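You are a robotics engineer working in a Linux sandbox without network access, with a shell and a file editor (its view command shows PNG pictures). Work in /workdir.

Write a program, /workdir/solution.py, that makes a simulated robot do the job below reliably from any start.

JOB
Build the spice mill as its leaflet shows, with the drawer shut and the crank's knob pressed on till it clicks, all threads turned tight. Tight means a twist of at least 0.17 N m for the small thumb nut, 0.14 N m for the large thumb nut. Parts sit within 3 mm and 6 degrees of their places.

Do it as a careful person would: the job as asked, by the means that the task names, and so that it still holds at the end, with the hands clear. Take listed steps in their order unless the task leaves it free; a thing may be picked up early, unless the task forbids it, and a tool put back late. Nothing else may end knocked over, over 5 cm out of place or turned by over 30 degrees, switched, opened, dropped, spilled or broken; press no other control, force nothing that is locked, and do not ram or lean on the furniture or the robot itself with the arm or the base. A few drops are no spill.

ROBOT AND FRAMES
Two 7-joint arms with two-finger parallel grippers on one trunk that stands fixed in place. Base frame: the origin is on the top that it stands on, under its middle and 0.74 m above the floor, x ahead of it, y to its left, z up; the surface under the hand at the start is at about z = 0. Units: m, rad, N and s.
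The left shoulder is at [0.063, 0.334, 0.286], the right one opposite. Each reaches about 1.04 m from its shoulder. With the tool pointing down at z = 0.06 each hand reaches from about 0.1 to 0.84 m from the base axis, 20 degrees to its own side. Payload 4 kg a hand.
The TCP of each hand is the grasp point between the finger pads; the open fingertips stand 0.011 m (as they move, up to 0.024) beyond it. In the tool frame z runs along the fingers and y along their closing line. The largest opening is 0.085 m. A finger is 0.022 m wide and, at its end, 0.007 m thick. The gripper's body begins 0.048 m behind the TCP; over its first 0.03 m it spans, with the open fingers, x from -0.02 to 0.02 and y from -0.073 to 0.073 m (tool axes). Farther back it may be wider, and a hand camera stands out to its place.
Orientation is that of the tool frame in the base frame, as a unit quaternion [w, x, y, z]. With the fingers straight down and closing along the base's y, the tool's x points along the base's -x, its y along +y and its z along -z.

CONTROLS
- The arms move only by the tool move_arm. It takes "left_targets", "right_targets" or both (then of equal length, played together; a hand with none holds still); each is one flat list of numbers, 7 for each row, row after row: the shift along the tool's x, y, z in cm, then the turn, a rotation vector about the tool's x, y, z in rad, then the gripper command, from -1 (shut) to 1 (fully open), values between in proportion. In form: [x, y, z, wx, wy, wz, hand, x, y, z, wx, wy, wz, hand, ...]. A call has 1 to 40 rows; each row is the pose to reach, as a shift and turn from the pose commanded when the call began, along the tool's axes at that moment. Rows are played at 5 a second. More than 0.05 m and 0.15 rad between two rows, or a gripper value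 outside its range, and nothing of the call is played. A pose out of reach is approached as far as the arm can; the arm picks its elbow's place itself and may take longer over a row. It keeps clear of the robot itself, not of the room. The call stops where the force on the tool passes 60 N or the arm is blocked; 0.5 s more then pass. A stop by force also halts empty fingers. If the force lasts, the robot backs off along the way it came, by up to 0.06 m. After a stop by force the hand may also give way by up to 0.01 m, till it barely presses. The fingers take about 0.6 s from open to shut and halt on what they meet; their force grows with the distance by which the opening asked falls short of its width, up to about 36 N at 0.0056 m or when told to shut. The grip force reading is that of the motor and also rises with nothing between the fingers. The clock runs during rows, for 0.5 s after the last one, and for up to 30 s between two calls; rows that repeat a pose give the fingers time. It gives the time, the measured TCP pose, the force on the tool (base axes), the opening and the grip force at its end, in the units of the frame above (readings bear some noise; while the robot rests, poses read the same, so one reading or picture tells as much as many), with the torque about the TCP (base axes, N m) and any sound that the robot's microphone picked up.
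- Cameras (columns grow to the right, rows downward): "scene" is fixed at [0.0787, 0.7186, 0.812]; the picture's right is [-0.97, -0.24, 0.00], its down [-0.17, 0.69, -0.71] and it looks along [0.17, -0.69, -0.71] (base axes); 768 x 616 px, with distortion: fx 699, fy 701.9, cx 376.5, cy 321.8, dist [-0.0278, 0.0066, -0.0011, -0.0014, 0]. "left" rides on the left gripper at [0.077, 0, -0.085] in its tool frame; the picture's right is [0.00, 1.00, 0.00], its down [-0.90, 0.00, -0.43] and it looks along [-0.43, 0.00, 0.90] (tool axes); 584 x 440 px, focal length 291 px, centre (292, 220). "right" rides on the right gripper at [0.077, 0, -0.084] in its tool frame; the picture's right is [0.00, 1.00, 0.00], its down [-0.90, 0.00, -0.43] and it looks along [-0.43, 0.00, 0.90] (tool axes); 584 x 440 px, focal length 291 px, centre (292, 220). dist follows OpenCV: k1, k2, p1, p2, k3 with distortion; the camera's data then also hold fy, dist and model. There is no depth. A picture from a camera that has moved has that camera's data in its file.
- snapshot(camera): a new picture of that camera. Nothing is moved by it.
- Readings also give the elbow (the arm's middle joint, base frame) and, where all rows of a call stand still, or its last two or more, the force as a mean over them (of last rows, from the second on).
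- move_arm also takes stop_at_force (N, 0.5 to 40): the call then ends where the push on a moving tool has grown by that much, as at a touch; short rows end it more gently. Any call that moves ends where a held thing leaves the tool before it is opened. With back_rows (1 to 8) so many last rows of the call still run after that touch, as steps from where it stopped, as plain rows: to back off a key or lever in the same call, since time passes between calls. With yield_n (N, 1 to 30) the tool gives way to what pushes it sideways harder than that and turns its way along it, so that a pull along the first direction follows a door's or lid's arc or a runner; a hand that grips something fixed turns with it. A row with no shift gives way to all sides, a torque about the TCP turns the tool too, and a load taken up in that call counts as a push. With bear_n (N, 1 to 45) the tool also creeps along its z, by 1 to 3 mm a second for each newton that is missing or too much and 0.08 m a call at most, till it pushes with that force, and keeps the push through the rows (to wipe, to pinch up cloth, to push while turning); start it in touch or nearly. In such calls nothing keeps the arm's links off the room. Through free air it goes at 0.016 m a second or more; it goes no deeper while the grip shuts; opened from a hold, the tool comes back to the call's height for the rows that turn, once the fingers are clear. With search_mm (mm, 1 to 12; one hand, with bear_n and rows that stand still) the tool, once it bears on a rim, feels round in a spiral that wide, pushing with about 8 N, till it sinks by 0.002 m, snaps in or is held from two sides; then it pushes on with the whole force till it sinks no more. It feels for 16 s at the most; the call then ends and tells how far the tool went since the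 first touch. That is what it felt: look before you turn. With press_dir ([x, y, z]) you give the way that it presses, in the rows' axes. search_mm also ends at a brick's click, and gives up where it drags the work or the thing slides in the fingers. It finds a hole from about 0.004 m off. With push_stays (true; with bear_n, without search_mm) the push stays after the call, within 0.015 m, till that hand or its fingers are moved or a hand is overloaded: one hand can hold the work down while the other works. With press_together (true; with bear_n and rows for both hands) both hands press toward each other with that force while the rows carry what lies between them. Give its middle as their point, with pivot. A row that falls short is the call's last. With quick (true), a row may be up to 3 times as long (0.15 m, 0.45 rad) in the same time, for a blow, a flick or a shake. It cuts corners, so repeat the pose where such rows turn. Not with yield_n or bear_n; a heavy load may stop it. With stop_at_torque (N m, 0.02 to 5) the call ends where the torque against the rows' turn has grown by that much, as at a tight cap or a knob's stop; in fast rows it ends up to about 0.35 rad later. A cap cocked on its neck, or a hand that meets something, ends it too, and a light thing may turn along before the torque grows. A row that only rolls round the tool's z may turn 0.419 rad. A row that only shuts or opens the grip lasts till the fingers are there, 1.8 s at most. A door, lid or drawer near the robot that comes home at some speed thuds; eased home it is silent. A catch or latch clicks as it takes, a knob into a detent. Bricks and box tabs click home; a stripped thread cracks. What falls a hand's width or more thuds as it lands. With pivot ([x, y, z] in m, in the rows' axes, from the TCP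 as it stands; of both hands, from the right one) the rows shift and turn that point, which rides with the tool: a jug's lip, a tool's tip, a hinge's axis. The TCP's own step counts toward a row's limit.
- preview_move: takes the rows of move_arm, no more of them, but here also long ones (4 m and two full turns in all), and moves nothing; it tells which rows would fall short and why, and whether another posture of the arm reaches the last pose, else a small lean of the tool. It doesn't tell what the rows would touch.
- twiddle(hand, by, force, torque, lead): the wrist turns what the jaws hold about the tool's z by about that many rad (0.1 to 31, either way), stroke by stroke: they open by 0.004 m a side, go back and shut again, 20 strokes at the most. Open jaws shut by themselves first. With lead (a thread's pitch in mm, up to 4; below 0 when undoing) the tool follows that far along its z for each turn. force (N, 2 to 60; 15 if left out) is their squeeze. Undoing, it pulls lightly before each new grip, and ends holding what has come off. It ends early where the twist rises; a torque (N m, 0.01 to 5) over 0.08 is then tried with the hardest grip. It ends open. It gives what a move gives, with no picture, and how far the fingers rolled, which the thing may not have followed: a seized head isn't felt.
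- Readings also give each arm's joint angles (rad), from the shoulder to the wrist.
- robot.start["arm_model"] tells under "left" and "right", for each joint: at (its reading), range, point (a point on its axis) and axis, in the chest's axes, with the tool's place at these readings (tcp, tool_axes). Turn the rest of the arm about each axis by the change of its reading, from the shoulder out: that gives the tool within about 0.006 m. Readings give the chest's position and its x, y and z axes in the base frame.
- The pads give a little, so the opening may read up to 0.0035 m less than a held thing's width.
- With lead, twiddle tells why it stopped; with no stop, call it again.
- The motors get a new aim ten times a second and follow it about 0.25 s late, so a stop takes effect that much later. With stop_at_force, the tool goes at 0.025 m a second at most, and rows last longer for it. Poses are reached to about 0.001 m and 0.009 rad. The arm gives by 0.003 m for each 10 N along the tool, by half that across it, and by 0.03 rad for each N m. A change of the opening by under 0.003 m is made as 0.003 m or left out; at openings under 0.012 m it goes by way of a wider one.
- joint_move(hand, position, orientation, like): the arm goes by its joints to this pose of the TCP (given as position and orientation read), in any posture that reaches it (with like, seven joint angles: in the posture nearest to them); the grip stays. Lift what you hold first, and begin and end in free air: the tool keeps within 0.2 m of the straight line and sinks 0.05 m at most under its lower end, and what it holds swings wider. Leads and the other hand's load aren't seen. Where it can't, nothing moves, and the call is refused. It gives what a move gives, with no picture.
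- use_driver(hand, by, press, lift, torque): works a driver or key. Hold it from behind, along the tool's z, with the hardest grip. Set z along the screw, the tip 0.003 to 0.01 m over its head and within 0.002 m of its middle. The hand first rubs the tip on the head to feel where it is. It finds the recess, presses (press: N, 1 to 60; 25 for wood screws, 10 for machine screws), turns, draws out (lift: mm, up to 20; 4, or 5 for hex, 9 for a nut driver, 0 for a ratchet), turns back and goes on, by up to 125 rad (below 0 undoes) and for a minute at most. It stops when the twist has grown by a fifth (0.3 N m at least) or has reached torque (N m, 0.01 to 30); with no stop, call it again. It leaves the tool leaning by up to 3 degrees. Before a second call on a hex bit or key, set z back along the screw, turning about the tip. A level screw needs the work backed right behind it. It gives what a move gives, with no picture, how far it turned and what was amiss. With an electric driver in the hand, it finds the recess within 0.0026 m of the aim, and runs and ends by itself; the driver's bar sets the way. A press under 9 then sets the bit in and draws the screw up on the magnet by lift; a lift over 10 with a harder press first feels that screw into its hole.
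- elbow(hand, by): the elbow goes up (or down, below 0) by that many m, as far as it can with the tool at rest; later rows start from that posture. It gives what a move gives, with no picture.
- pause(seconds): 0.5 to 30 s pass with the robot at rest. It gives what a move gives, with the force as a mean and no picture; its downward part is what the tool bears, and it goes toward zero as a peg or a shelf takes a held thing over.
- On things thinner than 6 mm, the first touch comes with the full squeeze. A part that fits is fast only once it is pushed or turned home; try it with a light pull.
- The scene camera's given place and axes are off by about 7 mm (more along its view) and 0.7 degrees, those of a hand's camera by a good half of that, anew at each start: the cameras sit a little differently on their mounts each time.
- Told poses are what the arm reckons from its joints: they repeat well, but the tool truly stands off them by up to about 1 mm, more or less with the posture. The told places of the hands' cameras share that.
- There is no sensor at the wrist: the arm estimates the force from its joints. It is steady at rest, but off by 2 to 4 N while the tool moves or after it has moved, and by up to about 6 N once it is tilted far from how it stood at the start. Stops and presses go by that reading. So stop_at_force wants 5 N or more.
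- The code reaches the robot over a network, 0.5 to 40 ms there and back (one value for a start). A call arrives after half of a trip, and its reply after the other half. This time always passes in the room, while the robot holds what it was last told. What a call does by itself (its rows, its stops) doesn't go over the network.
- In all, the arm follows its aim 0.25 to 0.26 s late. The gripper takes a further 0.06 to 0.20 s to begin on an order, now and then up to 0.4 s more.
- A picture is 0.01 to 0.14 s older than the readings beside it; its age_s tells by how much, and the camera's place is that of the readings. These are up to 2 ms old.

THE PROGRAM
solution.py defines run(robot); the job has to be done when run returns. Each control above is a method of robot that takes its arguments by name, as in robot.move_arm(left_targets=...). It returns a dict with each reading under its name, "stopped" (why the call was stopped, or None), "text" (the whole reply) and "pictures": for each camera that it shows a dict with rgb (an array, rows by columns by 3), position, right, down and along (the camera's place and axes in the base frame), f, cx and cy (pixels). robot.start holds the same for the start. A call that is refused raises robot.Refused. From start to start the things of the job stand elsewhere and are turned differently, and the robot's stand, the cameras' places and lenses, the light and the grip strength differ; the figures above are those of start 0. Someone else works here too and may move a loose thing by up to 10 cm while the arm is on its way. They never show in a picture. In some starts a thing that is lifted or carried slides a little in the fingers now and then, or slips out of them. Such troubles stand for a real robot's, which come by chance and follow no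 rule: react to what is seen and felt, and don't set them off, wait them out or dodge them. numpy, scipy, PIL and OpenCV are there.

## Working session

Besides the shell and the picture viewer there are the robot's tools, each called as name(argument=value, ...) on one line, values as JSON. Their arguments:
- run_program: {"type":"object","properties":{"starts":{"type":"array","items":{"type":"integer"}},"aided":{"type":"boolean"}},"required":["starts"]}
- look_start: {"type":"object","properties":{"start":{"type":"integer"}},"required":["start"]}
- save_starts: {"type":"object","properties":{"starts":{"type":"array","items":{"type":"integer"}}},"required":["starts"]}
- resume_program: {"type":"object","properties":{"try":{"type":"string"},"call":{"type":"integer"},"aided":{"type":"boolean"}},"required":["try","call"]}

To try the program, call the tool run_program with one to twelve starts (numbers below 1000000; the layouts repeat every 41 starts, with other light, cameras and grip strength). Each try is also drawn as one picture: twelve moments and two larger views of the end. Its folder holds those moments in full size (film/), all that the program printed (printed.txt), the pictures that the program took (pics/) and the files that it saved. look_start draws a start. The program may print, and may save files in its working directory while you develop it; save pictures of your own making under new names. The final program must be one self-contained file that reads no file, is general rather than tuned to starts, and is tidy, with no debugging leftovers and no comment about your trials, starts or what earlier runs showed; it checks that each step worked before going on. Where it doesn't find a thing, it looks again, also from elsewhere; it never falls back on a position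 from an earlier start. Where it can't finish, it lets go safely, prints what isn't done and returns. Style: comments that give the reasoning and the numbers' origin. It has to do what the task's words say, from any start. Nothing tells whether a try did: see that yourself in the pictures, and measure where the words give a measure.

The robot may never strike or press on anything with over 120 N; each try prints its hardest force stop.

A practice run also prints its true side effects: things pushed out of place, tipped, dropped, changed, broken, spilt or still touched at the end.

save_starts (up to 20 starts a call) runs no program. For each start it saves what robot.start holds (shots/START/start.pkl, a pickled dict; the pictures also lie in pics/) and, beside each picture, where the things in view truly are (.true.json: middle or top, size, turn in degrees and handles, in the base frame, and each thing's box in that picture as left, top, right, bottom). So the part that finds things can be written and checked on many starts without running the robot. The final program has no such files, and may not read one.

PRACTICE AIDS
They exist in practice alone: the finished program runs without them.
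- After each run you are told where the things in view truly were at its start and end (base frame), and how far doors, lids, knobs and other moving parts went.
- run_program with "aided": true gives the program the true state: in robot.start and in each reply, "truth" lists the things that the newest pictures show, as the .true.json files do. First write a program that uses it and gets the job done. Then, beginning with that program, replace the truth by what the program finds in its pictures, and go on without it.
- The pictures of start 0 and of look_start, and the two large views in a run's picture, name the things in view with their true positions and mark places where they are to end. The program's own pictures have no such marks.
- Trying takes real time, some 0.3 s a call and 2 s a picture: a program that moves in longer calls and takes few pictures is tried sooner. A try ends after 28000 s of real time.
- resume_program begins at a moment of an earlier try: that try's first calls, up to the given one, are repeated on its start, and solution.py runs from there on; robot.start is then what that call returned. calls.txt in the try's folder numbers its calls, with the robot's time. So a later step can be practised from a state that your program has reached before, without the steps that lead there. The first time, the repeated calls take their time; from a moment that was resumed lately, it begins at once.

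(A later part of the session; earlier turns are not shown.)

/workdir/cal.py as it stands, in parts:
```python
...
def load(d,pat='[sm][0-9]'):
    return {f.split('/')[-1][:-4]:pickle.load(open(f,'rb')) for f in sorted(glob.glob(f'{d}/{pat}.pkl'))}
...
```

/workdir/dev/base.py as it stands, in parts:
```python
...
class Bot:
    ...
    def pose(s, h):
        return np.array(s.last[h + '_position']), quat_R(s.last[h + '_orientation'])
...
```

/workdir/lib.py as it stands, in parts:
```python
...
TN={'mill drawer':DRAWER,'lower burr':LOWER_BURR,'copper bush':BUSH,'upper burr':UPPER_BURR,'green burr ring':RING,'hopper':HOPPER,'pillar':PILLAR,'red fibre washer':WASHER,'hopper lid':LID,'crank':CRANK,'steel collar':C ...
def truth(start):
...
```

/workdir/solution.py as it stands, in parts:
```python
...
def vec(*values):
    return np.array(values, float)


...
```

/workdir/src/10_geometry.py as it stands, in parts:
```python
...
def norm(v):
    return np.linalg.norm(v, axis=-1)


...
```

```bash
cd /workdir; cat dev/base2.py; echo ------; cat dev/arm0.py; echo ------; cat dev/e6.py; cat zoom.py mont.py
```

```text
import numpy as np, cv2, pickle, time
from scipy.spatial.transform import Rotation as Rot
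PI=np.pi
def quat_R(q):
    return Rot.from_quat([q[1], q[2], q[3], q[0]]).as_matrix()
def rotv(w): return Rot.from_rotvec(w).as_matrix()
def logR(R): return Rot.from_matrix(R).as_rotvec()
def rz(a): return rotv([0, 0, a])
def ry(a): return rotv([0, a, 0])
def wrap(a): return (a+PI)%(2*PI)-PI
DOWN = np.diag([-1.0, 1.0, -1.0])
CAM = np.array([0.078, 0.0018, -0.0846])
def tool(yaw,tilt=0.0): return rz(yaw)@ry(tilt)@DOWN
SH={'right':np.array([0.06,-0.33]),'left':np.array([0.06,0.33])}
def to_cyl(h,p,R,near):
    d=p[:2]-SH[h]; phi=np.arctan2(d[1],d[0])
    L=rz(-phi)@R; a=L[:,2]
    ax=np.cross([0,0,-1.0],a); n=np.linalg.norm(ax)
    sw=ax/n*np.arctan2(n,-a[2]) if n>1e-9 else np.zeros(3)
    T=rotv(-sw)@L@DOWN
    psi=np.arctan2(T[1,0],T[0,0])
    psi=near+wrap(psi-near)
    return np.array([np.hypot(*d),phi,p[2],sw[0],sw[1],psi])
def from_cyl(h,c):
    p=np.array([SH[h][0]+c[0]*np.cos(c[1]),SH[h][1]+c[0]*np.sin(c[1]),c[2]])
    return p,rz(c[1])@rotv([c[3],c[4],0])@rz(c[5])@DOWN
class Bot:
    def __init__(s, robot):
        s.r = robot; s.last = robot.start; s.grip = {'left': 1.0, 'right': 1.0}
        s.cmd={h:s.pose(h) for h in s.grip}; s.verbose=True
    def pose(s, h='right'):
        return np.array(s.last[h + '_position']), quat_R(s.last[h + '_orientation'])
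    def call(s, name, **k):
        s.last = getattr(s.r, name)(**k)
        return s.last
    def play(s,poses,h='right',grips=None,**k):
        for i in range(0,len(poses),40):
            p0,R0=s.cmd[h]; rows=[]
            for j,(p,R) in enumerate(poses[i:i+40]):
                rows+=list(R0.T@(p-p0)*100)+list(logR(R0.T@R))+[s.grip[h] if grips is None else grips[i+j]]
            r=s.call('move_arm',**{h+'_targets':[float(x) for x in rows]},**k)
            s.cmd[h]=(np.array(p),R)
            p1,R1=s.pose(h)
            if s.verbose: print(h,np.round(p,4),'err',np.round((p1-p)*1000,1),np.round(logR(R1@R.T),3),r['stopped'],'F',r[h+'_contact_force'],r[h+'_ft_torque'],'gap',r[h+'_finger_gap'],r[h+'_finger_force'],'t',r['clock'],'q',np.round(r[h+'_joint angles'],2),{k:v for k,v in r.items() if not k.startswith(('left_','right_','chest','text','pict','stopped','clock','left joints','right joints'))})
            if r['stopped'] or np.linalg.norm(p1-p)>0.004 or k.get('bear_n') or k.get('yield_n'): s.cmd[h]=(p1,R1)
            if r['stopped']: break
        if grips is not None: s.grip[h]=grips[-1]
        return r
    def line(s,p,R=None,h='right',step=0.04,turn=0.13,hold=0,grip=None,**k):
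        p0,R0=s.cmd[h]; p=np.array(p,float)
        if R is None: R=R0
        if grip is not None: s.grip[h]=grip
        w=logR(R0.T@R)
        n=max(1,int(np.ceil(max(np.linalg.norm(p-p0)/step,np.linalg.norm(w)/turn))))
        return s.play([(p0+(p-p0)*i/n,R0@rotv(w*i/n)) for i in range(1,n+1)]+[(p,R)]*hold,h,**k)
    def swing(s,p,R,h='right',step=0.04,turn=0.14):
        q7=s.last[h+'_joint angles'][6]
        a=to_cyl(h,*s.cmd[h],q7-PI if h=='right' else -q7-PI+2*PI*0)
        b=to_cyl(h,np.array(p,float),R,-PI)
        if h=='left':
            a=to_cyl(h,*s.cmd[h],0); b=to_cyl(h,np.array(p,float),R,a[5])
        else:
            for alt in (b[5]+2*PI,b[5]-2*PI):
                if -2*PI-0.15<alt<0.15 and abs(alt-a[5])<abs(b[5]-a[5]): b[5]=alt
        for n in range(1,200):
            P=[from_cyl(h,a+(b-a)*i/n) for i in range(n+1)]
            if all(np.linalg.norm(u[0]-v[0])<=step and np.linalg.norm(logR(u[1].T@v[1]))<=turn for u,v in zip(P,P[1:])) and abs(b[5]-a[5])/n<0.5: break
        if s.verbose: print('psi %.2f -> %.2f'%(a[5],b[5]),end=' ')
        return s.play(P[1:],h)
    def snap(s, name=None, cam='right'):
        r = s.r.snapshot(camera=cam)
        pic = dict(r['pictures'][cam])
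        if name:
            if cam != 'scene': pic['tcp'], pic['R'] = s.pose(cam); pic['gap']=s.last[cam+'_finger_gap']
            pickle.dump(pic, open(name + '.pkl', 'wb'))
            cv2.imwrite(name + '.png', pic['rgb'][:, :, ::-1])
        return pic
def rect(p,z,x0=-0.05,x1=0.8,y0=-1.0,y1=0.6,res=0.004):
    X,Y=np.meshgrid(np.arange(x1,x0,-res),np.arange(y1,y0,-res),indexing='ij')
    d=np.stack([X,Y,np.full_like(X,z)],-1)-p['position']
    a=d@p['along'];u=p['cx']+p['f']*(d@p['right'])/a;v=p['cy']+p['f']*(d@p['down'])/a
    u[a<0.01]=-9
    return cv2.remap(p['rgb'],u.astype('f4'),v.astype('f4'),cv2.INTER_LINEAR),X,Y
def rough_mill(p):
    im,X,Y=rect(p,0.06);im=im.astype('f4')+1
    r,g,b=im[...,0],im[...,1],im[...,2]
    m=((r/g>1.45)&(r/b>1.9)&(r<140)&(r>25)&(X<0.56)).astype('f4')
    sc=cv2.blur(m,(45,21))*2-cv2.blur(m,(75,51))*2
    i=np.unravel_index(sc.argmax(),sc.shape)
    return X[i],Y[i]
def clip_r(p,lo,hi):
    p=np.array(p,float);d=p[:2]-SH['right'];r=np.hypot(*d)
    p[:2]=SH['right']+d*np.clip(r,lo,hi)/r
    return p
------
import pickle,time
def read_pose(reply,hand='right'):
    w,x,y,z=reply[hand+'_orientation']
    return Pose(reply[hand+'_position'],Rotation.from_quat([x,y,z,w]).as_matrix())
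LOG=open('log.txt','w')
def log(*a): print(*a,file=LOG,flush=True)
np.set_printoptions(suppress=True,linewidth=220,precision=4)
class Arm:
    def __init__(s,robot,hand='right',model=None):
        s.robot=robot;s.hand=hand;s.reply=robot.start;s.grip=robot.start[hand+'_finger_gap']/0.0425-1
        s.grip=min(1,s.grip)
        s.chain=Chain((model or robot.start['arm_model'])[hand],np.array(robot.start['chest position']))
    @property
    def pose(s): return read_pose(s.reply,s.hand)
    @property
    def q(s): return np.array(s.reply[s.hand+'_joint angles'])
    def call(s,name,tag='',**k):
        r=s.reply=getattr(s.robot,name)(**k);h=s.hand
        log(name,tag,{a:b for a,b in k.items() if 'targets' not in a and a not in('position','orientation','like','hand')},'t',r['clock'],'p',r[h+'_position'],'st',r['stopped'],'F',r[h+'_contact_force'],r[h+'_ft_torque'],'gap',r[h+'_finger_gap'],r[h+'_finger_force'],'q',np.round(s.q,2),{k:v for k,v in r.items() if not k.startswith(('left_','right_','chest','text','pict','stopped','clock','left joints','right joints','truth'))})
        return r
    def play(s,poses,grips=None,**k):
        inv=s.pose.inverse();rows=[]
        for j,P in enumerate(poses):
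            d=inv*P;rows+=[*(d.p*100),*rot_vector(d.R),s.grip if grips is None else grips[j]]
        if grips is not None: s.grip=grips[-1]
        r=s.call('move_arm',**{s.hand+'_targets':[float(x) for x in rows]},**k)
        log('   err',np.round((s.pose.p-poses[-1].p)*1000,1),np.round(rot_vector(s.pose.R@poses[-1].R.T),3))
        return r
    def line(s,P,step=0.04,turn=0.13,hold=0,**k):
        A=s.pose;n=max(1,int(np.ceil(max(norm(P.p-A.p)/step,A.angle_to(P)/turn))));n=min(n,40-hold)
        return s.play([A.toward(P,i/n) for i in range(1,n+1)]+[P]*hold,**k)
    def jaws(s,gap,n=1):
        s.grip=float(np.clip(gap/0.0425-1,-1,1))
        return s.call('move_arm','jaws',**{s.hand+'_targets':[0,0,0,0,0,0,s.grip]*n})
    def jump(s,P,like=None):
        q=s.chain.solve(P) if like is None else like
        x,y,z,w=Rotation.from_matrix(P.R).as_quat()
        k={} if q is None else dict(like=[float(v) for v in q])
        r=s.call('joint_move',hand=s.hand,position=[float(v) for v in P.p],orientation=[float(v) for v in (w,x,y,z)],**k)
        log('   like',None if q is None else np.round(q,2),'err',np.round((s.pose.p-P.p)*1000,1),np.round(rot_vector(s.pose.R@P.R.T),3))
        return r
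    def snap(s,name=None,cam=None,**extra):
        cam=cam or s.hand
        pic=dict(s.robot.snapshot(camera=cam)['pictures'][cam]);pic['gap']=s.reply[s.hand+'_finger_gap'];pic.update(extra)
        if name:
            pickle.dump(pic,open(name+'.pkl','wb'));cv2.imwrite(name+'.png',pic['rgb'][:,:,::-1])
        return pic
def look_pose(eye,target,up=UP):
    """tool pose whose camera sits at eye, looking at target, picture upright"""
    a=np.array(target,float)-eye;a/=norm(a);r=np.cross(a,up);r/=norm(r);d=np.cross(a,r)
    c,s_=np.cos(.4445),np.sin(.4445)
    M=Pose((0.078,0.0018,-0.0846),np.array([[0,1,0],[-c,0,-s_],[-s_,0,c]]).T)
    return Pose(eye,np.array([r,d,a]).T)*M.inverse()
------
def tip(g): return 0.011+np.sqrt(0.05715**2-(g/2-0.005)**2)-0.0436
M=Pose((0.34385,-0.05697,0),rot_z(0.0015))
def at(p,yaw,lean,g,back=0.0):
    T=tool_pose(p,yaw,lean);return T.shifted(-T.R[:,2]*(tip(g)-back))
def truth(R,name,near):
    r=R.robot.snapshot(camera='right');t=r['truth'];t=t['things'] if isinstance(t,dict) else t
    c=[x for x in t if x['name']==name];c.sort(key=lambda x:norm(vec(*x['centre'][:2])-near))
    log('truth',c[0] if c else None);return c[0] if c else None
def hover(R,T,z=0.27): R.jump(Pose((*T.p[:2],z),T.R))
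NAMES=dict(lburr='lower burr',bush='copper bush',uburr='upper burr',pillar='pillar',ring='green burr ring',drawer='mill drawer',hopper='hopper',washer='red fibre washer',snut='small thumb nut',lnut='large thumb nut',lid='hopper lid',crank='crank',collar='steel collar',knob='crank knob')
def pick(R,name,P,local,yaw,g,lean=0,back=0.0,op=0.014,z=0.27):
    for k in range(3):
        T=at(P(vec(*local)),yaw,lean,g,back);hover(R,T)
        t=truth(R,NAMES[name.rstrip('12')],P.p[:2]) if k else None
        if t and name not in('crank','drawer','knob'): P=Pose((*t['centre'][:2],P.p[2]),P.R)
        H=pick1(R,name,P,local,yaw,g,lean,back,op,z)
        if R.reply['right_finger_gap']>0.004: return H
def pick1(R,name,P,local,yaw,g,lean=0,back=0.0,op=0.014,z=0.27):
    T=at(P(vec(*local)),yaw,lean,g,back)
    hover(R,T);R.jaws(min(g+op,0.085))
    R.line(T.raised(0.06));R.line(T.raised(0.015),step=0.015)
    R.line(T,step=0.005);R.jaws(0)
    G=R.pose;log('#### grip',name,R.reply['right_finger_gap'],R.reply['right_contact_force'])
    R.line(T.raised(0.02),step=0.01);R.line(Pose((*T.p[:2],z),T.R))
    
    return G.inverse()*P
def insert(R,name,H,goal,entry,g,low=0.0,probe=0.007,z=0.27,release=True):
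    T=lambda dz,d=0:goal.shifted(d+dz*UP)*H.inverse()
    e=entry-goal.p[2]
    hover(R,T(0),max(z,T(e+0.02).p[2]));R.line(T(e+0.012));R.snap(name+'_hover')
    for k,d in enumerate([vec(0,0,0)]+[0.002*vec(np.cos(a),np.sin(a),0) for a in np.arange(6)*PI/3]):
        R.line(T(e+0.003,d),step=0.004);r=R.line(T(max(e-probe,low),d),step=0.001,stop_at_force=6)
        log('#### ins',name,k,np.round(((R.pose*H).p-goal.p)*1000,1),bool(r['stopped']))
        if not r['stopped'] or not release: break
    if not release: return
    d=(R.pose*H).p-goal.p;d[2]=0
    if e-probe>low+0.006: R.line(T(low+0.005,d),step=0.005,stop_at_force=10)
    r=R.line(T(low-0.004,d),step=0.001,stop_at_force=6)
    log('#### seat',name,np.round((R.pose*H).p*1000,1),bool(r['stopped']))
    R.jaws(g+0.01);R.line(Pose((*R.pose.p[:2],z),R.pose.R),step=0.02);R.snap(name+'_done')
def P(x,y,yaw=0): return Pose((x,y,0),rot_z(np.radians(yaw)))
def G(y,z,yaw): return M*Pose((0,y,z),rot_z(yaw))
def drawer(R):
    D=P(0.228,0.168,116);a=np.radians(116)
    H=pick(R,'drawer',D,(0,-0.022,0.016),a+PI/2,0.055,z=0.27)
    T=lambda x,z:M*Pose((x,0,z),rot_z(-PI/2))*H.inverse()
    hover(R,T(-0.095,0),0.27);R.line(T(-0.095,0.12));R.snap('drawer_hover')
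    R.line(T(-0.095,0.06),step=0.02)
    R.line(T(-0.095,0.016),step=0.01,stop_at_force=8);R.snap('drawer_front')
    R.line(T(-0.050,0.016),step=0.003,stop_at_force=8)
    R.line(T(-0.050,0.008),step=0.001,stop_at_force=5);log('#### drawer floor',(M.inverse()*R.pose*H).p)
    R.jaws(0.07);R.line(R.pose.raised(0.07),step=0.02);R.snap('drawer_half');R.jaws(0)
    Q=lambda x,z:at(M(vec(x,0,z)),0,0,0)
    R.line(Q(-0.115,0.09));R.line(Q(-0.115,0.028),step=0.01);R.line(Q(-0.075,0.028),step=0.004,stop_at_force=25)
    R.line(Q(-0.060,0.028),step=0.001,stop_at_force=15);log('#### drawer shut',M.inverse()(R.pose.p))
    R.line(Q(-0.09,0.028));R.line(Q(-0.09,0.2));R.snap('drawer_done');truth(R,'mill drawer',(0.34,-0.057))
def nut(R,name,P0,g,y,entry,seat,torque):
    H=pick(R,name,P0,(0,0,0.004),0.3 if P0.p[1]>0 else 0.3,g)
    insert(R,name,H,G(y,seat,0),entry,g,release=False)
    F=Pose(R.pose.p,R.pose.R)
    for j in range(2):
        R.play([R.pose*Pose((0,0,0),rot_z(0.2*i)) for i in range(1,13)],bear_n=4);log('#### first',(R.pose*H).p,R.reply['right_contact_force'],R.reply['right_ft_torque'])
    r=R.line(R.pose.raised(0.004),step=0.0005,stop_at_force=5);log('#### pull',(R.pose*H).p,r['stopped'],r['right_contact_force'])
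    for k in range(4):
        r=R.call('twiddle',hand='right',by=25,force=15,torque=torque,lead=1.0);log(r['text'][:600]);R.snap(name+'_tw%d'%k)
        log('#### nut',name,(R.pose*H).p,{k:v for k,v in r.items() if not k.startswith(('left','right_','chest','text','pict','clock','truth'))})
        truth(R,'small thumb nut' if g<0.03 else 'large thumb nut',M(vec(0,y,0))[:2])
        if r['stopped']: break
    R.line(Pose((*R.pose.p[:2],0.28),R.pose.R),step=0.02)
def run(robot):
    R=Arm(robot);L=Arm(robot,'left')
    L.jump(tool_pose((0.25,0.6,0.45),0))
    H=pick(R,'lburr',P(0.155,-0.204),(0,0,0.006),0.2,0.045,0.45);insert(R,'lburr',H,G(0,0.066,-0.6),0.2027,0.045)
    H=pick(R,'bush',P(0.431,-0.26),(0,0,0.0055),-0.4,0.018,0.45);insert(R,'bush',H,G(0,0.080,0),0.2027,0.018)
    H=pick(R,'uburr',P(0.244,-0.009,52),(0,0,0.087),np.radians(52+180),0.0136);insert(R,'uburr',H,G(0,0.080,PI),0.2027,0.0136,z=0.36)
    H=pick(R,'pillar1',P(0.247,-0.095),(0,0,0.016),0,0.018);insert(R,'pillar1',H,G(-0.078,0.066,0),0.1296,0.018)
    H=pick(R,'pillar2',P(0.426,-0.012),(0,0,0.016),PI,0.018);insert(R,'pillar2',H,G(0.078,0.066,0),0.1296,0.018)
    H=pick(R,'ring',P(0.46,-0.33),(0,0,0.02),0.6,0.058,0.45);insert(R,'ring',H,G(0,0.066,-0.6),0.2027,0.058)
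    H=pick(R,'hopper',P(0.378,0.215,-83),(0,0,0.028),np.radians(-83),0.08,op=0.005);insert(R,'hopper',H,G(0,0.1025,-PI/2),0.2027,0.08,z=0.3)
    H=pick(R,'washer1',P(0.235,0.082),(0,0,0.0015),0,0.022);insert(R,'washer1',H,G(-0.078,0.111,0),0.1296,0.022)
    H=pick(R,'washer2',P(0.478,0.079),(0,0,0.0015),PI,0.022);insert(R,'washer2',H,G(0.078,0.111,0),0.1296,0.022)
    nut(R,'snut1',P(0.182,0.076),0.0234,-0.078,0.1296,0.119,0.22)
    H=pick(R,'lid',P(0.448,-0.121),(0,0,0.012),PI,0.034);insert(R,'lid',H,G(0,0.1435,0),0.2027,0.034)
    c=P(0.366,-0.284,71)*Pose((-0.0405,0,0))
    H=pick(R,'crank',c,(0.002,0,0.0015),np.radians(71+180),0.029);insert(R,'crank',H,G(0,0.166,-PI/2),0.2027,0.029)
    H=pick(R,'collar',P(0.249,-0.28),(0,0,0.0055),-0.4,0.026,0.45);insert(R,'collar',H,G(0,0.182,0),0.2027,0.026)
    nut(R,'lnut',P(0.251,-0.157),0.0334,0,0.2027,0.19,0.19)
    K=Pose((0.183,-0.325,0.013),rot_z(np.radians(32))@rot_y(PI/2))*Pose((0,0,-0.0175))
    H=pick(R,'knob',K,(0.003,0,0.020),np.radians(32),0.026,PI/4,back=0.008)
    A=G(-0.085,0.174,PI/2);insert(R,'knob',H,A,0.1935,0.026,low=0.008,probe=0.005)
    R.jaws(0);T=at(A(vec(0,0,0.05)),PI/2,0,0);hover(R,T,0.3);R.line(T)
    for f in (10,20,35):
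        r=R.line(at(A(vec(0,0,0.02)),PI/2,0,0),step=0.001,stop_at_force=f);log('#### press',f,R.pose.p[2]-tip(0),r['stopped'],r.get('heard'))
    R.line(R.pose.raised(0.08));R.snap('end')
import cv2,numpy as np
def zoom(rgb,box,s=4,gamma=0.7,pts=None,grid=True):
    x0,y0,x1,y1=[int(v) for v in box]
    M=np.array([[s,0,-x0*s+(s-1)/2],[0,s,-y0*s+(s-1)/2]],float)
    a=cv2.warpAffine(np.ascontiguousarray(rgb[:,:,::-1]),M,((x1-x0)*s,(y1-y0)*s),flags=cv2.INTER_CUBIC)
    a=(255*(a/255.)**gamma).astype('uint8')
    if pts is not None:
        for u,v in pts:
            if abs(u)<2000 and abs(v)<2000: cv2.circle(a,(int(round((u-x0)*s+(s-1)/2)),int(round((v-y0)*s+(s-1)/2))),1,(0,255,0),-1)
    if grid:
        for u in range((x0//20+1)*20,x1,20): cv2.putText(a,str(u),(int((u-x0)*s)-10,10),0,0.35,(0,255,255));cv2.line(a,(int((u-x0)*s+s//2),12),(int((u-x0)*s+s//2),18),(0,255,255))
        for v in range((y0//20+1)*20,y1,20): cv2.putText(a,str(v),(0,int((v-y0)*s)+4),0,0.35,(0,255,255));cv2.line(a,(24,int((v-y0)*s+s//2)),(30,int((v-y0)*s+s//2)),(0,255,255))
    return a
def tile(ims,cols,out):
    h=max(i.shape[0] for i in ims);w=max(i.shape[1] for i in ims)
    W=np.zeros((h*((len(ims)+cols-1)//cols),w*cols,3),'uint8')
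    for k,i in enumerate(ims): W[h*(k//cols):h*(k//cols)+i.shape[0],w*(k%cols):w*(k%cols)+i.shape[1]]=i
    cv2.imwrite(out,W)
import sys
from PIL import Image, ImageDraw
def mont(files,out,cols=3,scale=1,box=None):
    ims=[Image.open(f).convert('RGB') for f in files]
    if box: ims=[i.crop(box) for i in ims]
    if scale!=1: ims=[i.resize((int(i.width*scale),int(i.height*scale)),Image.BICUBIC) for i in ims]
    w=max(i.width for i in ims);h=max(i.height for i in ims)
    W=Image.new('RGB',(w*cols,h*((len(ims)+cols-1)//cols)))
    for k,i in enumerate(ims):
        ImageDraw.Draw(i).text((3,3),files[k].split('/')[-1][:-4],fill=(255,255,0))
        W.paste(i,(w*(k%cols),h*(k//cols)))
    W.save(out)
if __name__=='__main__':
    out,cols,scale=sys.argv[1],int(sys.argv[2]),float(sys.argv[3])
    box=None;fs=sys.argv[4:]
    if ',' in fs[0]: box=tuple(map(int,fs[0].split(',')));fs=fs[1:]
    mont(fs,out,cols,scale,box)
```

```bash
cd /workdir; ls runs/*/ | head -150 | tr '\n' ' '; echo; ls shots | tr '\n' ' '; ls shots/0 shots/0/pics start0/pics; du -sh runs shots; cat dev/kin.py
```

```text
runs/003_start0/: calls.txt film.png leaf_0_0.pkl leaf_0_0.png leaf_0_1.pkl leaf_0_1.png leaf_0_2.pkl leaf_0_2.png leaf_1_0.pkl leaf_1_0.png leaf_1_1.pkl leaf_1_1.png leaf_1_2.pkl leaf_1_2.png leaf_2_0.pkl leaf_2_0.png leaf_2_1.pkl leaf_2_1.png leaf_2_2.pkl leaf_2_2.png printed.txt solution.py  runs/004_start0/: calls.txt film.png hi_bush.pkl hi_bush.png hi_collar.pkl hi_collar.png hi_crank.pkl hi_crank.png hi_drawer.pkl hi_drawer.png hi_hob.pkl hi_hob.png hi_hopper.pkl hi_hopper.png hi_knob.pkl hi_knob.png hi_lburr.pkl hi_lburr.png hi_lid.pkl hi_lid.png hi_lnut.pkl hi_lnut.png hi_mill.pkl hi_mill.png hi_pillar.pkl hi_pillar.png hi_ring.pkl hi_ring.png hi_snut.pkl hi_snut.png hi_snut2.pkl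 hi_snut2.png hi_uburr.pkl hi_uburr.png hi_washer.pkl hi_washer.png lo_bush.pkl lo_bush.png lo_collar.pkl lo_collar.png lo_crank.pkl lo_crank.png lo_drawer.pkl lo_drawer.png lo_hopper.pkl lo_hopper.png lo_lid.pkl lo_lid.png lo_lnut.pkl lo_lnut.png lo_ring.pkl lo_ring.png lo_snut.pkl lo_snut.png lo_snut2.pkl lo_snut2.png lo_uburr.pkl lo_uburr.png lo_washer.pkl lo_washer.png printed.txt solution.py  runs/005_start0/: calls.txt film.png m0.pkl m0.png m1.pkl m1.png m2.pkl m2.png m3.pkl m3.png m4.pkl m4.png m5.pkl m5.png printed.txt s0.pkl s0.png s1.pkl s1.png s2.pkl s2.png s3.pkl s3.png s4.pkl s4.png s5.pkl s5.png s6.pkl s6.png shut.pkl shut.png solution.py  runs/005_start16/: calls.txt film.png m0.pkl m0.png m1.pkl m1.png m2.pkl m2.png m3.pkl m3.png m4.pkl m4.png m5.pkl m5.png printed.txt s0.pkl s0.png s1.pkl s1.png s2.pkl s2.png s3.pkl s3.png s4.pkl s4.png s5.pkl s5.png 
0 1 10 11 12 13 14 15 16 17 18 19 2 20 21 22 23 24 25 26 27 28 29 3 30 31 32 33 34 35 36 37 38 39 4 5 6 7 8 9 shots/0:
pics
start.pkl

shots/0/pics:
000_left.json
000_left.png
000_left.true.json
000_right.json
000_right.png
000_right.true.json
000_scene.json
000_scene.png
000_scene.true.json

start0/pics:
000_left.json
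000_left.png
000_right.json
000_right.png
000_scene.json
000_scene.png
378M	runs
169M	shots
class Chain:
    """One arm's joints, for working out postures; the model is good to about 6 mm."""
    def __init__(self, model, chest):
        self.at = np.array(model['at'])
        self.limits = np.array(model['range'])
        self.points = np.array(model['point']) + chest
        self.axes = np.array(model['axis'])
        self.axes /= norm(self.axes)[:, None]
        u,_,v=np.linalg.svd(np.array(model['tool_axes']).T)
        self.tool = Pose(model['tcp'] + chest, u@v)
        self.wrist_length = norm(self.points[5] - self.tool.p)
        self.shoulder = np.r_[self.points[0][:2], self.points[1][2]]
    def links(self, q):
        frames, frame = [], Pose()
        for point, axis, angle in zip(self.points, self.axes, q - self.at):
            frame = frame * Pose().turned(axis * angle, point)
            frames.append(frame)
        return frames
    def place(self, q):
        f = self.links(q)
        return f[6] * self.tool, f[3](self.points[3]), f[5](self.points[5])
    def solve(self, pose, roll=0.0):
        wrist = pose.p - self.wrist_length * pose.R[:, 2]
        d = wrist - self.shoulder
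        a, b, c = 0.421, 0.314, norm(d)
        if not 0.24 < c < 0.733: return None
        bend = np.arccos((c*c - a*a - b*b) / (2*a*b))
        q = vec(np.arctan2(d[1], d[0]), np.arccos(d[2]/c) - np.arctan2(b*np.sin(bend), a + b*np.cos(bend)), roll, bend, 0, 0, 0)
        for _ in range(12):
            f = self.links(q)
            w = f[3](self.points[5])
            if norm(w - wrist) < 2e-4: break
            J = np.array([np.cross(f[i].R @ self.axes[i], w - f[i](self.points[i])) for i in (0, 1, 3)]).T
            q[[0, 1, 3]] += np.clip(np.linalg.solve(J.T@J+1e-6*np.eye(3), J.T@(wrist - w)),-.5,.5)
        else: return None
        a5, a6 = f[4].R @ self.axes[4], f[4].R @ self.axes[5]
        B = np.array([np.cross(a6, a5), a6, a5]).T
        e = Rotation.from_matrix(B.T @ pose.R @ (f[6].R@self.tool.R).T @ B).as_euler('ZYZ')
        if abs(e[0]) > PI/2: e = vec(wrap(e[0] + PI), -e[1], wrap(e[2] + PI))
        q[4:] = e
        return q
```

```bash
cd /workdir; python3 mont.py v/a.png 3 1 runs/005_start7/s[0-5].png; python3 - <<'E'
import json
t=json.load(open('shots/7/pics/000_scene.true.json'))
print(t.keys())
for x in t['things']: print({k:v for k,v in x.items() if k not in('box',)})
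E
```

```text
dict_keys(['time_s', 'things'])
{'name': 'mill drawer', 'centre': [0.207, -0.055, 0.019], 'size': [0.056, 0.092, 0.039], 'yaw': 27.0, 'tilt': 0, 'foot_top_z': [0.0, 0.039]}
{'name': 'lower burr', 'centre': [0.28, -0.412, 0.007], 'size': [0.045, 0.045, 0.014], 'yaw': 33.0, 'tilt': 0, 'foot_top_z': [0.0, 0.014]}
{'name': 'copper bush', 'centre': [0.39, -0.478, 0.005], 'size': [0.018, 0.018, 0.01], 'yaw': 113.0, 'tilt': 0, 'foot_top_z': [0.0, 0.01]}
{'name': 'upper burr', 'centre': [0.621, -0.579, 0.051], 'size': [0.045, 0.045, 0.102], 'yaw': 160.0, 'tilt': 0, 'foot_top_z': [0.0, 0.102]}
{'name': 'green burr ring', 'centre': [0.126, -0.555, 0.018], 'size': [0.058, 0.058, 0.036], 'yaw': -47.0, 'tilt': 0, 'foot_top_z': [0.0, 0.036]}
{'name': 'hopper', 'centre': [0.463, -0.055, 0.023], 'size': [0.18, 0.08, 0.045], 'yaw': -113.0, 'tilt': 0, 'foot_top_z': [0.0, 0.045]}
{'name': 'pillar', 'centre': [0.499, -0.505, 0.018], 'size': [0.018, 0.018, 0.036], 'yaw': -79.0, 'tilt': 0, 'foot_top_z': [0.0, 0.037]}
{'name': 'red fibre washer', 'centre': [0.526, -0.247, 0.004], 'size': [0.022, 0.022, 0.008], 'yaw': -78.0, 'tilt': 0, 'foot_top_z': [0.0, 0.008]}
{'name': 'pillar', 'centre': [0.088, -0.409, 0.018], 'size': [0.018, 0.018, 0.036], 'yaw': 102.0, 'tilt': 0, 'foot_top_z': [0.0, 0.037]}
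{'name': 'red fibre washer', 'centre': [0.09, -0.198, 0.004], 'size': [0.022, 0.022, 0.008], 'yaw': 145.0, 'tilt': 0, 'foot_top_z': [0.0, 0.008]}
{'name': 'hopper lid', 'centre': [0.274, -0.208, 0.011], 'size': [0.084, 0.084, 0.022], 'yaw': -110.0, 'tilt': 0, 'foot_top_z': [0.0, 0.022]}
{'name': 'crank', 'centre': [0.182, -0.384, 0.014], 'size': [0.108, 0.028, 0.028], 'yaw': -110.0, 'tilt': 0, 'foot_top_z': [0.0, 0.028]}
{'name': 'steel collar', 'centre': [0.259, -0.314, 0.004], 'size': [0.026, 0.026, 0.008], 'yaw': 82.0, 'tilt': 0, 'foot_top_z': [0.0, 0.008]}
{'name': 'small thumb nut', 'centre': [0.492, -0.3, 0.007], 'size': [0.023, 0.023, 0.014], 'yaw': -179.0, 'tilt': 0, 'foot_top_z': [0.0, 0.014]}
{'name': 'small thumb nut', 'centre': [0.182, -0.234, 0.007], 'size': [0.023, 0.023, 0.014], 'yaw': 15.0, 'tilt': 0, 'foot_top_z': [0.0, 0.014]}
{'name': 'large thumb nut', 'centre': [0.4, -0.594, 0.007], 'size': [0.033, 0.033, 0.014], 'yaw': 88.0, 'tilt': 0, 'foot_top_z': [0.0, 0.014]}
```

View /workdir/v/a.png

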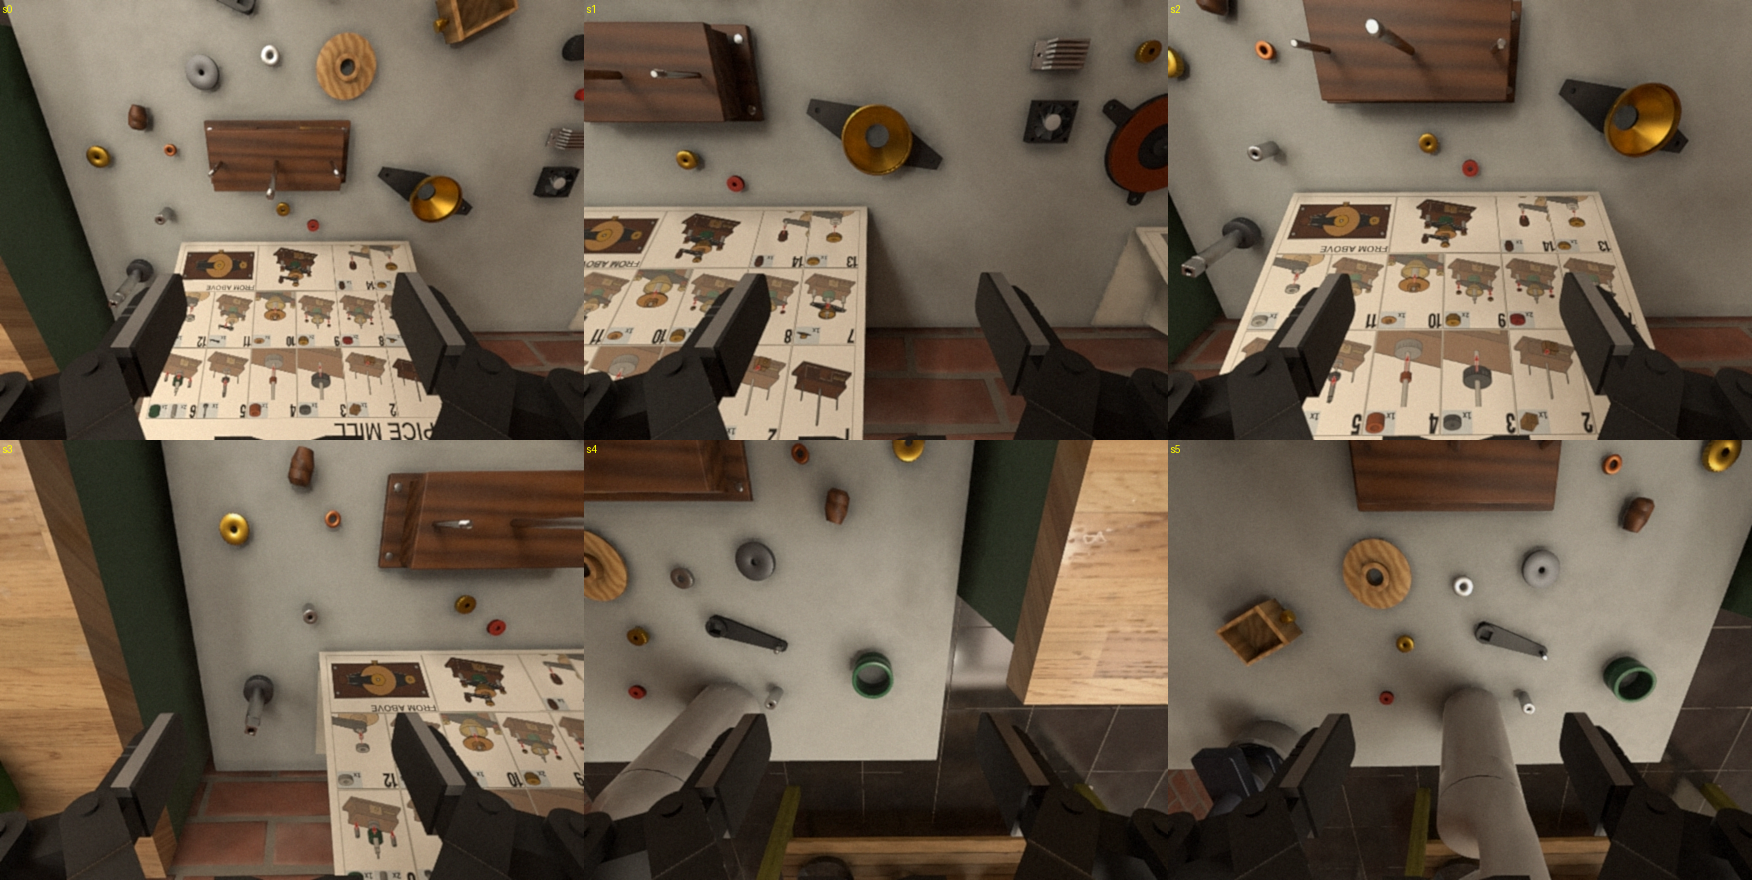

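View /workdir/shots/7/pics/000_scene.png

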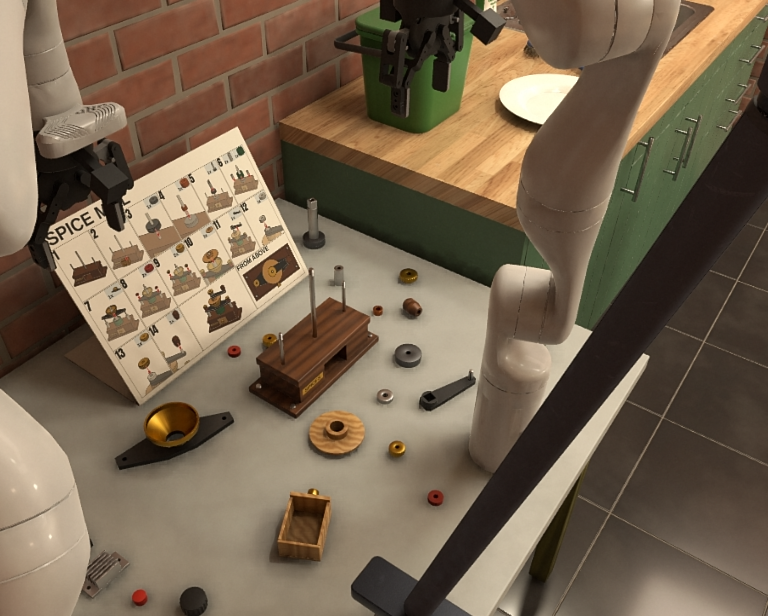

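```bash
cd /workdir; cat > t7.py <<'E'
exec(open('lib.py').read())
names={}
for s in range(40):
    hob=[]
    for f in glob.glob(f'shots/{s}/pics/*.true.json'):
        for t in json.load(open(f))['things']:
            if t['name'] not in TN and not any(u['centre']==t['centre'] for u in hob): hob.append(t)
    for t in hob: names.setdefault(t['name'],t['size'])
    T=truth(s)
    my=[t for t in T if not(t.shape in(SMALL_NUT,LARGE_NUT) and t.pose.p[1]>np.median([u.pose.p[1] for u in T])+0.45)]
    best=min((norm(t.pose.p[:2]-vec(*h['centre'][:2]))-t.shape.radius-max(h['size'][:2])/2,t.shape.name,h['name']) for t in my for h in hob) if hob else None
    print(s,len(my),'ymax %.2f ymin %.2f'%(max(t.pose.p[1] for t in my),min(t.pose.p[1] for t in my)),'hob ymin %.2f'%min([h['centre'][1] for h in hob]+[9]),best and ('%.3f'%best[0],best[1],best[2]))
print(names)
E
python3 t7.py; grep -h '#### seat\|#### ins hopper\|#### ins uburr\|#### ins crank' runs/013_start{41,82,123}/log.txt | cut -c1-70
```

```text
0 16 ymax 0.34 ymin -0.33 hob ymin 9.00 None
#### seat lburr [344.7 -57.6  68.2] True
#### seat bush [344.5 -57.1  80.2] True
#### ins uburr 0 [  0.1   0.  116.1] False
#### seat uburr [344.2 -57.   81. ] True
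#### seat pillar1 [ 344.6 -135.3   66. ] True
#### seat pillar2 [344.6  20.7  66. ] True
#### seat ring [343.9 -57.   65.9] True
#### ins hopper 0 [-0.4  0.2 93.7] False
#### seat hopper [343.9 -56.2 129.7] True
#### seat washer1 [ 344.1 -134.9  110.6] True
#### seat washer2 [344.1  21.  110.6] True
#### seat lid [344.3 -57.1 141.6] True
#### ins crank 0 [-0.6  0.3 30.2] False
#### seat crank [343.9 -56.5 182.4] True
#### seat collar [344.6 -56.8 183.5] True
#### seat knob [ 344.8 -143.4  191. ] True
#### seat lburr [344.5 -57.5  66. ] True
#### seat bush [345.2 -56.6  79.8] True
#### ins uburr 0 [  0.9   0.3 115.6] False
#### seat uburr [344.8 -56.7  81.1] True
#### seat pillar1 [ 344.2 -135.    65.9] True
#### seat pillar2 [345.1  21.3  66.1] True
#### seat ring [344.2 -56.7 189.4] True
#### ins hopper 0 [ 0.2  0.7 93.3] False
#### seat hopper [344.4 -55.7 112.8] True
#### seat washer1 [ 344.4 -135.   110.6] True
#### seat washer2 [344.2  21.5 110.6] True
#### seat lid [344.1 -56.7 147.6] True
#### ins crank 0 [-0.   0.1 29.7] False
#### seat crank [344.1 -56.1 182.8] True
#### seat collar [344.8 -57.1 183. ] True
#### seat knob [ 346.  -144.2  191.7] True
#### seat lburr [344.8 -56.9  66.1] True
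#### seat bush [344.7 -56.7  79.9] True
#### ins uburr 0 [ -0.4   0.  115.6] False
#### seat uburr [344.6 -56.4 104.7] True
#### seat pillar1 [ 344.2 -135.1   65.9] True
#### seat pillar2 [344.6  21.2  66.1] True
#### seat ring [343.7 -57.   70.6] True
#### ins hopper 0 [-0.2  0.3 92.8] False
#### seat hopper [344.9 -56.5 121. ] True
#### seat washer1 [ 344.9 -135.5  128.9] True
#### seat washer2 [344.3  21.  110.8] True
#### seat lid [344.2 -57.2 141.9] False
#### ins crank 0 [ 0.2  0.3 29.8] False
#### seat crank [344.3 -56.5 167. ] True
#### seat collar [344.6 -56.6 183.3] True
#### seat knob [ 344.1 -141.8  178.2] FalseTraceback (most recent call last):
  File "/workdir/t7.py", line 8, in <module>
    for t in hob: names.setdefault(t['name'],t['size'])
                                             ~^^^^^^^^
KeyError: 'size'
```

```bash
cd /workdir; python3 mont.py v/a.png 4 0.55 $(for s in 1 3 9 12 14 19 21 25 28 31 35 38; do echo shots/$s/pics/000_scene.png; done)
```

```text
(no output)
```

View /workdir/v/a.png

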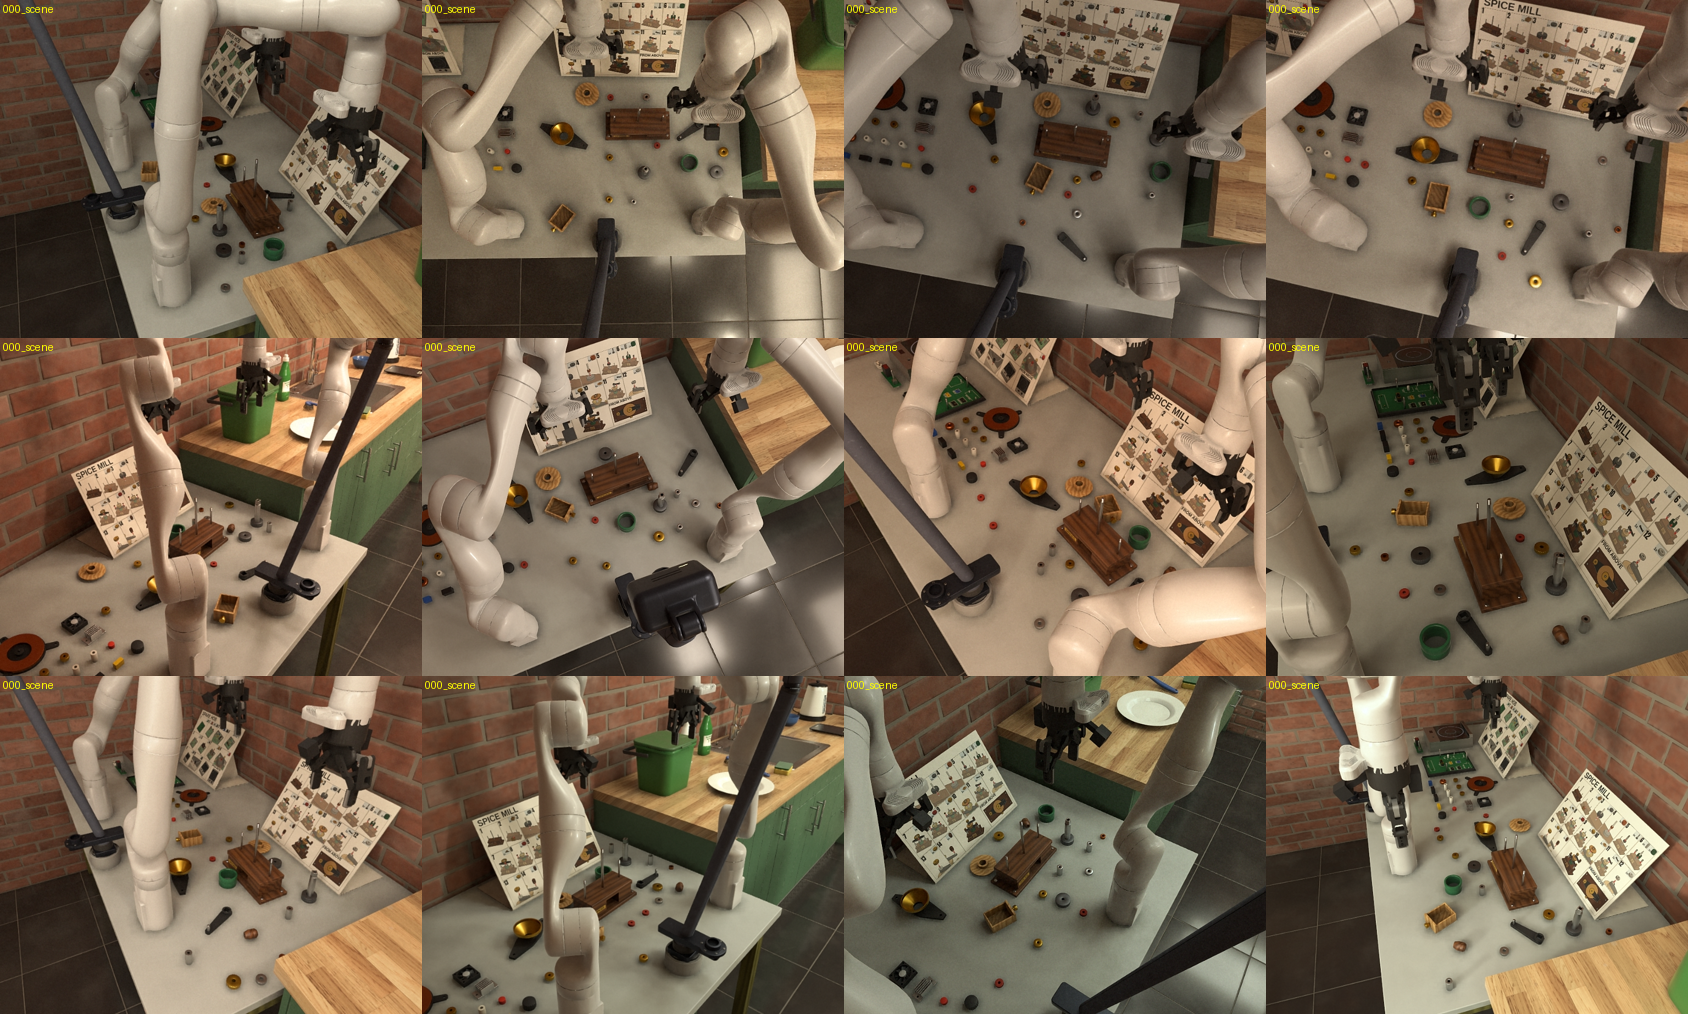

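```bash
cd /workdir; grep -B8 '#### seat ring' runs/013_start82/log.txt | cut -c1-260; echo; grep -B6 '#### seat hopper' runs/013_start82/log.txt | cut -c1-260; echo;  grep -B6 '#### seat uburr' runs/013_start123/log.txt | cut -c1-260; sed -i "s/t\['size'\])/t.get('size'))/; s/max(h\['size'\]\[:2\])/max(h.get('size',[0,0])[:2])/; s/if t\['name'\] not in TN and/if t['name'] not in TN and 'centre' in t and/" t7.py; python3 t7.py
```

```text
   err [ 0.2  0.1 -1. ] [ 0.003  0.001 -0.002]
move_arm  {'stop_at_force': 6} t 207.7 p [0.3523, -0.0573, 0.2341] st None F [-0.5, 0.1, 0.9] [-0.13, -0.41, 0.28] gap 0.0 26.8 q [ 1.23  0.86  1.31  1.48 -0.78  1.89 -3.04] {}
   err [-0.   0.   0.5] [ 0.003  0.001 -0.002]
#### ins ring 0 [ -0.1   0.1 130.2] False
move_arm  {'stop_at_force': 10} t 209.0 p [0.3528, -0.0571, 0.2272] st stopped in row 4 (right hand): the force on the tool changed by as much as was asked; the commanded pose now lies on the row's line, as far along as the tool got F [-0.5, 0.0, 1.9] [-0.1, -
   err [  0.5   0.1 118.3] [ 0.003  0.001 -0.002]
move_arm  {'stop_at_force': 6} t 210.0 p [0.3527, -0.0572, 0.2273] st stopped in row 2 (right hand): the force on the tool changed by as much as was asked; the commanded pose now lies on the row's line, as far along as the tool got F [-1.4, 0.2, 1.6] [-0.19, -
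   err [  0.4  -0.  127.4] [ 0.003  0.001 -0.002]
#### seat ring [344.2 -56.7 189.4] True

   err [0.1 0.6 0.1] [ 0.003 -0.003  0.003]
#### ins hopper 0 [ 0.2  0.7 93.3] False
move_arm  {'stop_at_force': 10} t 246.5 p [0.3444, -0.0557, 0.1546] st stopped in row 18 (right hand): the force on the tool changed by as much as was asked; the commanded pose now lies on the row's line, as far along as the tool got F [-1.3, 1.6, -2.9] [-0.28
   err [0.1 0.4 5.4] [ 0.004 -0.01   0.   ]
move_arm  {'stop_at_force': 6} t 247.8 p [0.3446, -0.0558, 0.1545] st stopped in row 4 (right hand): the force on the tool changed by as much as was asked; the commanded pose now lies on the row's line, as far along as the tool got F [-0.5, 0.9, -1.1] [-0.29, 
   err [ 0.3  0.3 14.3] [0.006 0.    0.   ]
#### seat hopper [344.4 -55.7 112.8] True

   err [-0.5 -0.2 -0.1] [ 0.002 -0.001 -0.002]
#### ins uburr 0 [ -0.4   0.  115.6] False
move_arm  {'stop_at_force': 10} t 110.2 p [0.3444, -0.0569, 0.2165] st stopped in row 21 (right hand): the force on the tool changed by as much as was asked; the commanded pose now lies on the row's line, as far along as the tool got F [2.5, -0.4, -2.7] [0.03,
   err [ 1.   0.3 19.7] [ 0.002 -0.001 -0.002]
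move_arm  {'stop_at_force': 6} t 111.7 p [0.3444, -0.057, 0.2165] st stopped in row 4 (right hand): the force on the tool changed by as much as was asked; the commanded pose now lies on the row's line, as far along as the tool got F [2.4, -0.3, -3.0] [0.14, -0
   err [ 1.   0.2 28.7] [ 0.002 -0.001 -0.002]
#### seat uburr [344.6 -56.4 104.7] True
0 16 ymax 0.34 ymin -0.33 hob ymin 9.00 None
1 15 ymax 0.23 ymin -0.37 hob ymin -0.70 ('0.329', 'knob', 'food waste caddy lid')
2 16 ymax 0.27 ymin -0.37 hob ymin 9.00 None
3 16 ymax 0.16 ymin -0.41 hob ymin 9.00 None
4 16 ymax 0.20 ymin -0.42 hob ymin 9.00 None
5 16 ymax 0.29 ymin -0.40 hob ymin 9.00 None
6 16 ymax 0.31 ymin -0.39 hob ymin 9.00 None
7 16 ymax -0.06 ymin -0.59 hob ymin 9.00 None
8 15 ymax 0.20 ymin -0.41 hob ymin 9.00 None
9 16 ymax 0.18 ymin -0.38 hob ymin 9.00 None
10 16 ymax -0.09 ymin -0.71 hob ymin 9.00 None
11 16 ymax 0.28 ymin -0.29 hob ymin 9.00 None
12 16 ymax 0.34 ymin -0.39 hob ymin 9.00 None
13 16 ymax 0.29 ymin -0.36 hob ymin 9.00 None
14 16 ymax 0.32 ymin -0.35 hob ymin 9.00 None
15 16 ymax 0.09 ymin -0.53 hob ymin 9.00 None
16 16 ymax 0.17 ymin -0.46 hob ymin 9.00 None
17 16 ymax -0.17 ymin -0.85 hob ymin 9.00 None
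18 16 ymax 0.25 ymin -0.40 hob ymin 9.00 None
19 16 ymax 0.27 ymin -0.38 hob ymin 9.00 None
20 16 ymax 0.17 ymin -0.37 hob ymin 9.00 None
21 16 ymax 0.28 ymin -0.38 hob ymin 9.00 None
22 16 ymax 0.25 ymin -0.37 hob ymin 9.00 None
23 16 ymax 0.17 ymin -0.42 hob ymin 9.00 None
24 16 ymax 0.22 ymin -0.41 hob ymin 9.00 None
25 16 ymax 0.21 ymin -0.32 hob ymin 9.00 None
26 16 ymax -0.02 ymin -0.62 hob ymin 9.00 None
27 16 ymax 0.06 ymin -0.59 hob ymin 9.00 None
28 16 ymax -0.02 ymin -0.63 hob ymin 9.00 None
29 16 ymax 0.19 ymin -0.49 hob ymin 9.00 None
30 16 ymax 0.18 ymin -0.36 hob ymin 9.00 None
31 16 ymax 0.27 ymin -0.38 hob ymin 9.00 None
32 16 ymax -0.27 ymin -0.80 hob ymin 9.00 None
33 16 ymax 0.14 ymin -0.47 hob ymin 9.00 None
34 16 ymax 0.08 ymin -0.51 hob ymin 9.00 None
35 16 ymax 0.04 ymin -0.58 hob ymin 9.00 None
36 16 ymax -0.19 ymin -0.80 hob ymin 9.00 None
37 16 ymax 0.28 ymin -0.34 hob ymin 9.00 None
38 16 ymax -0.13 ymin -0.81 hob ymin 9.00 None
39 16 ymax 0.29 ymin -0.41 hob ymin 9.00 None
{'food waste caddy lid': None}
```

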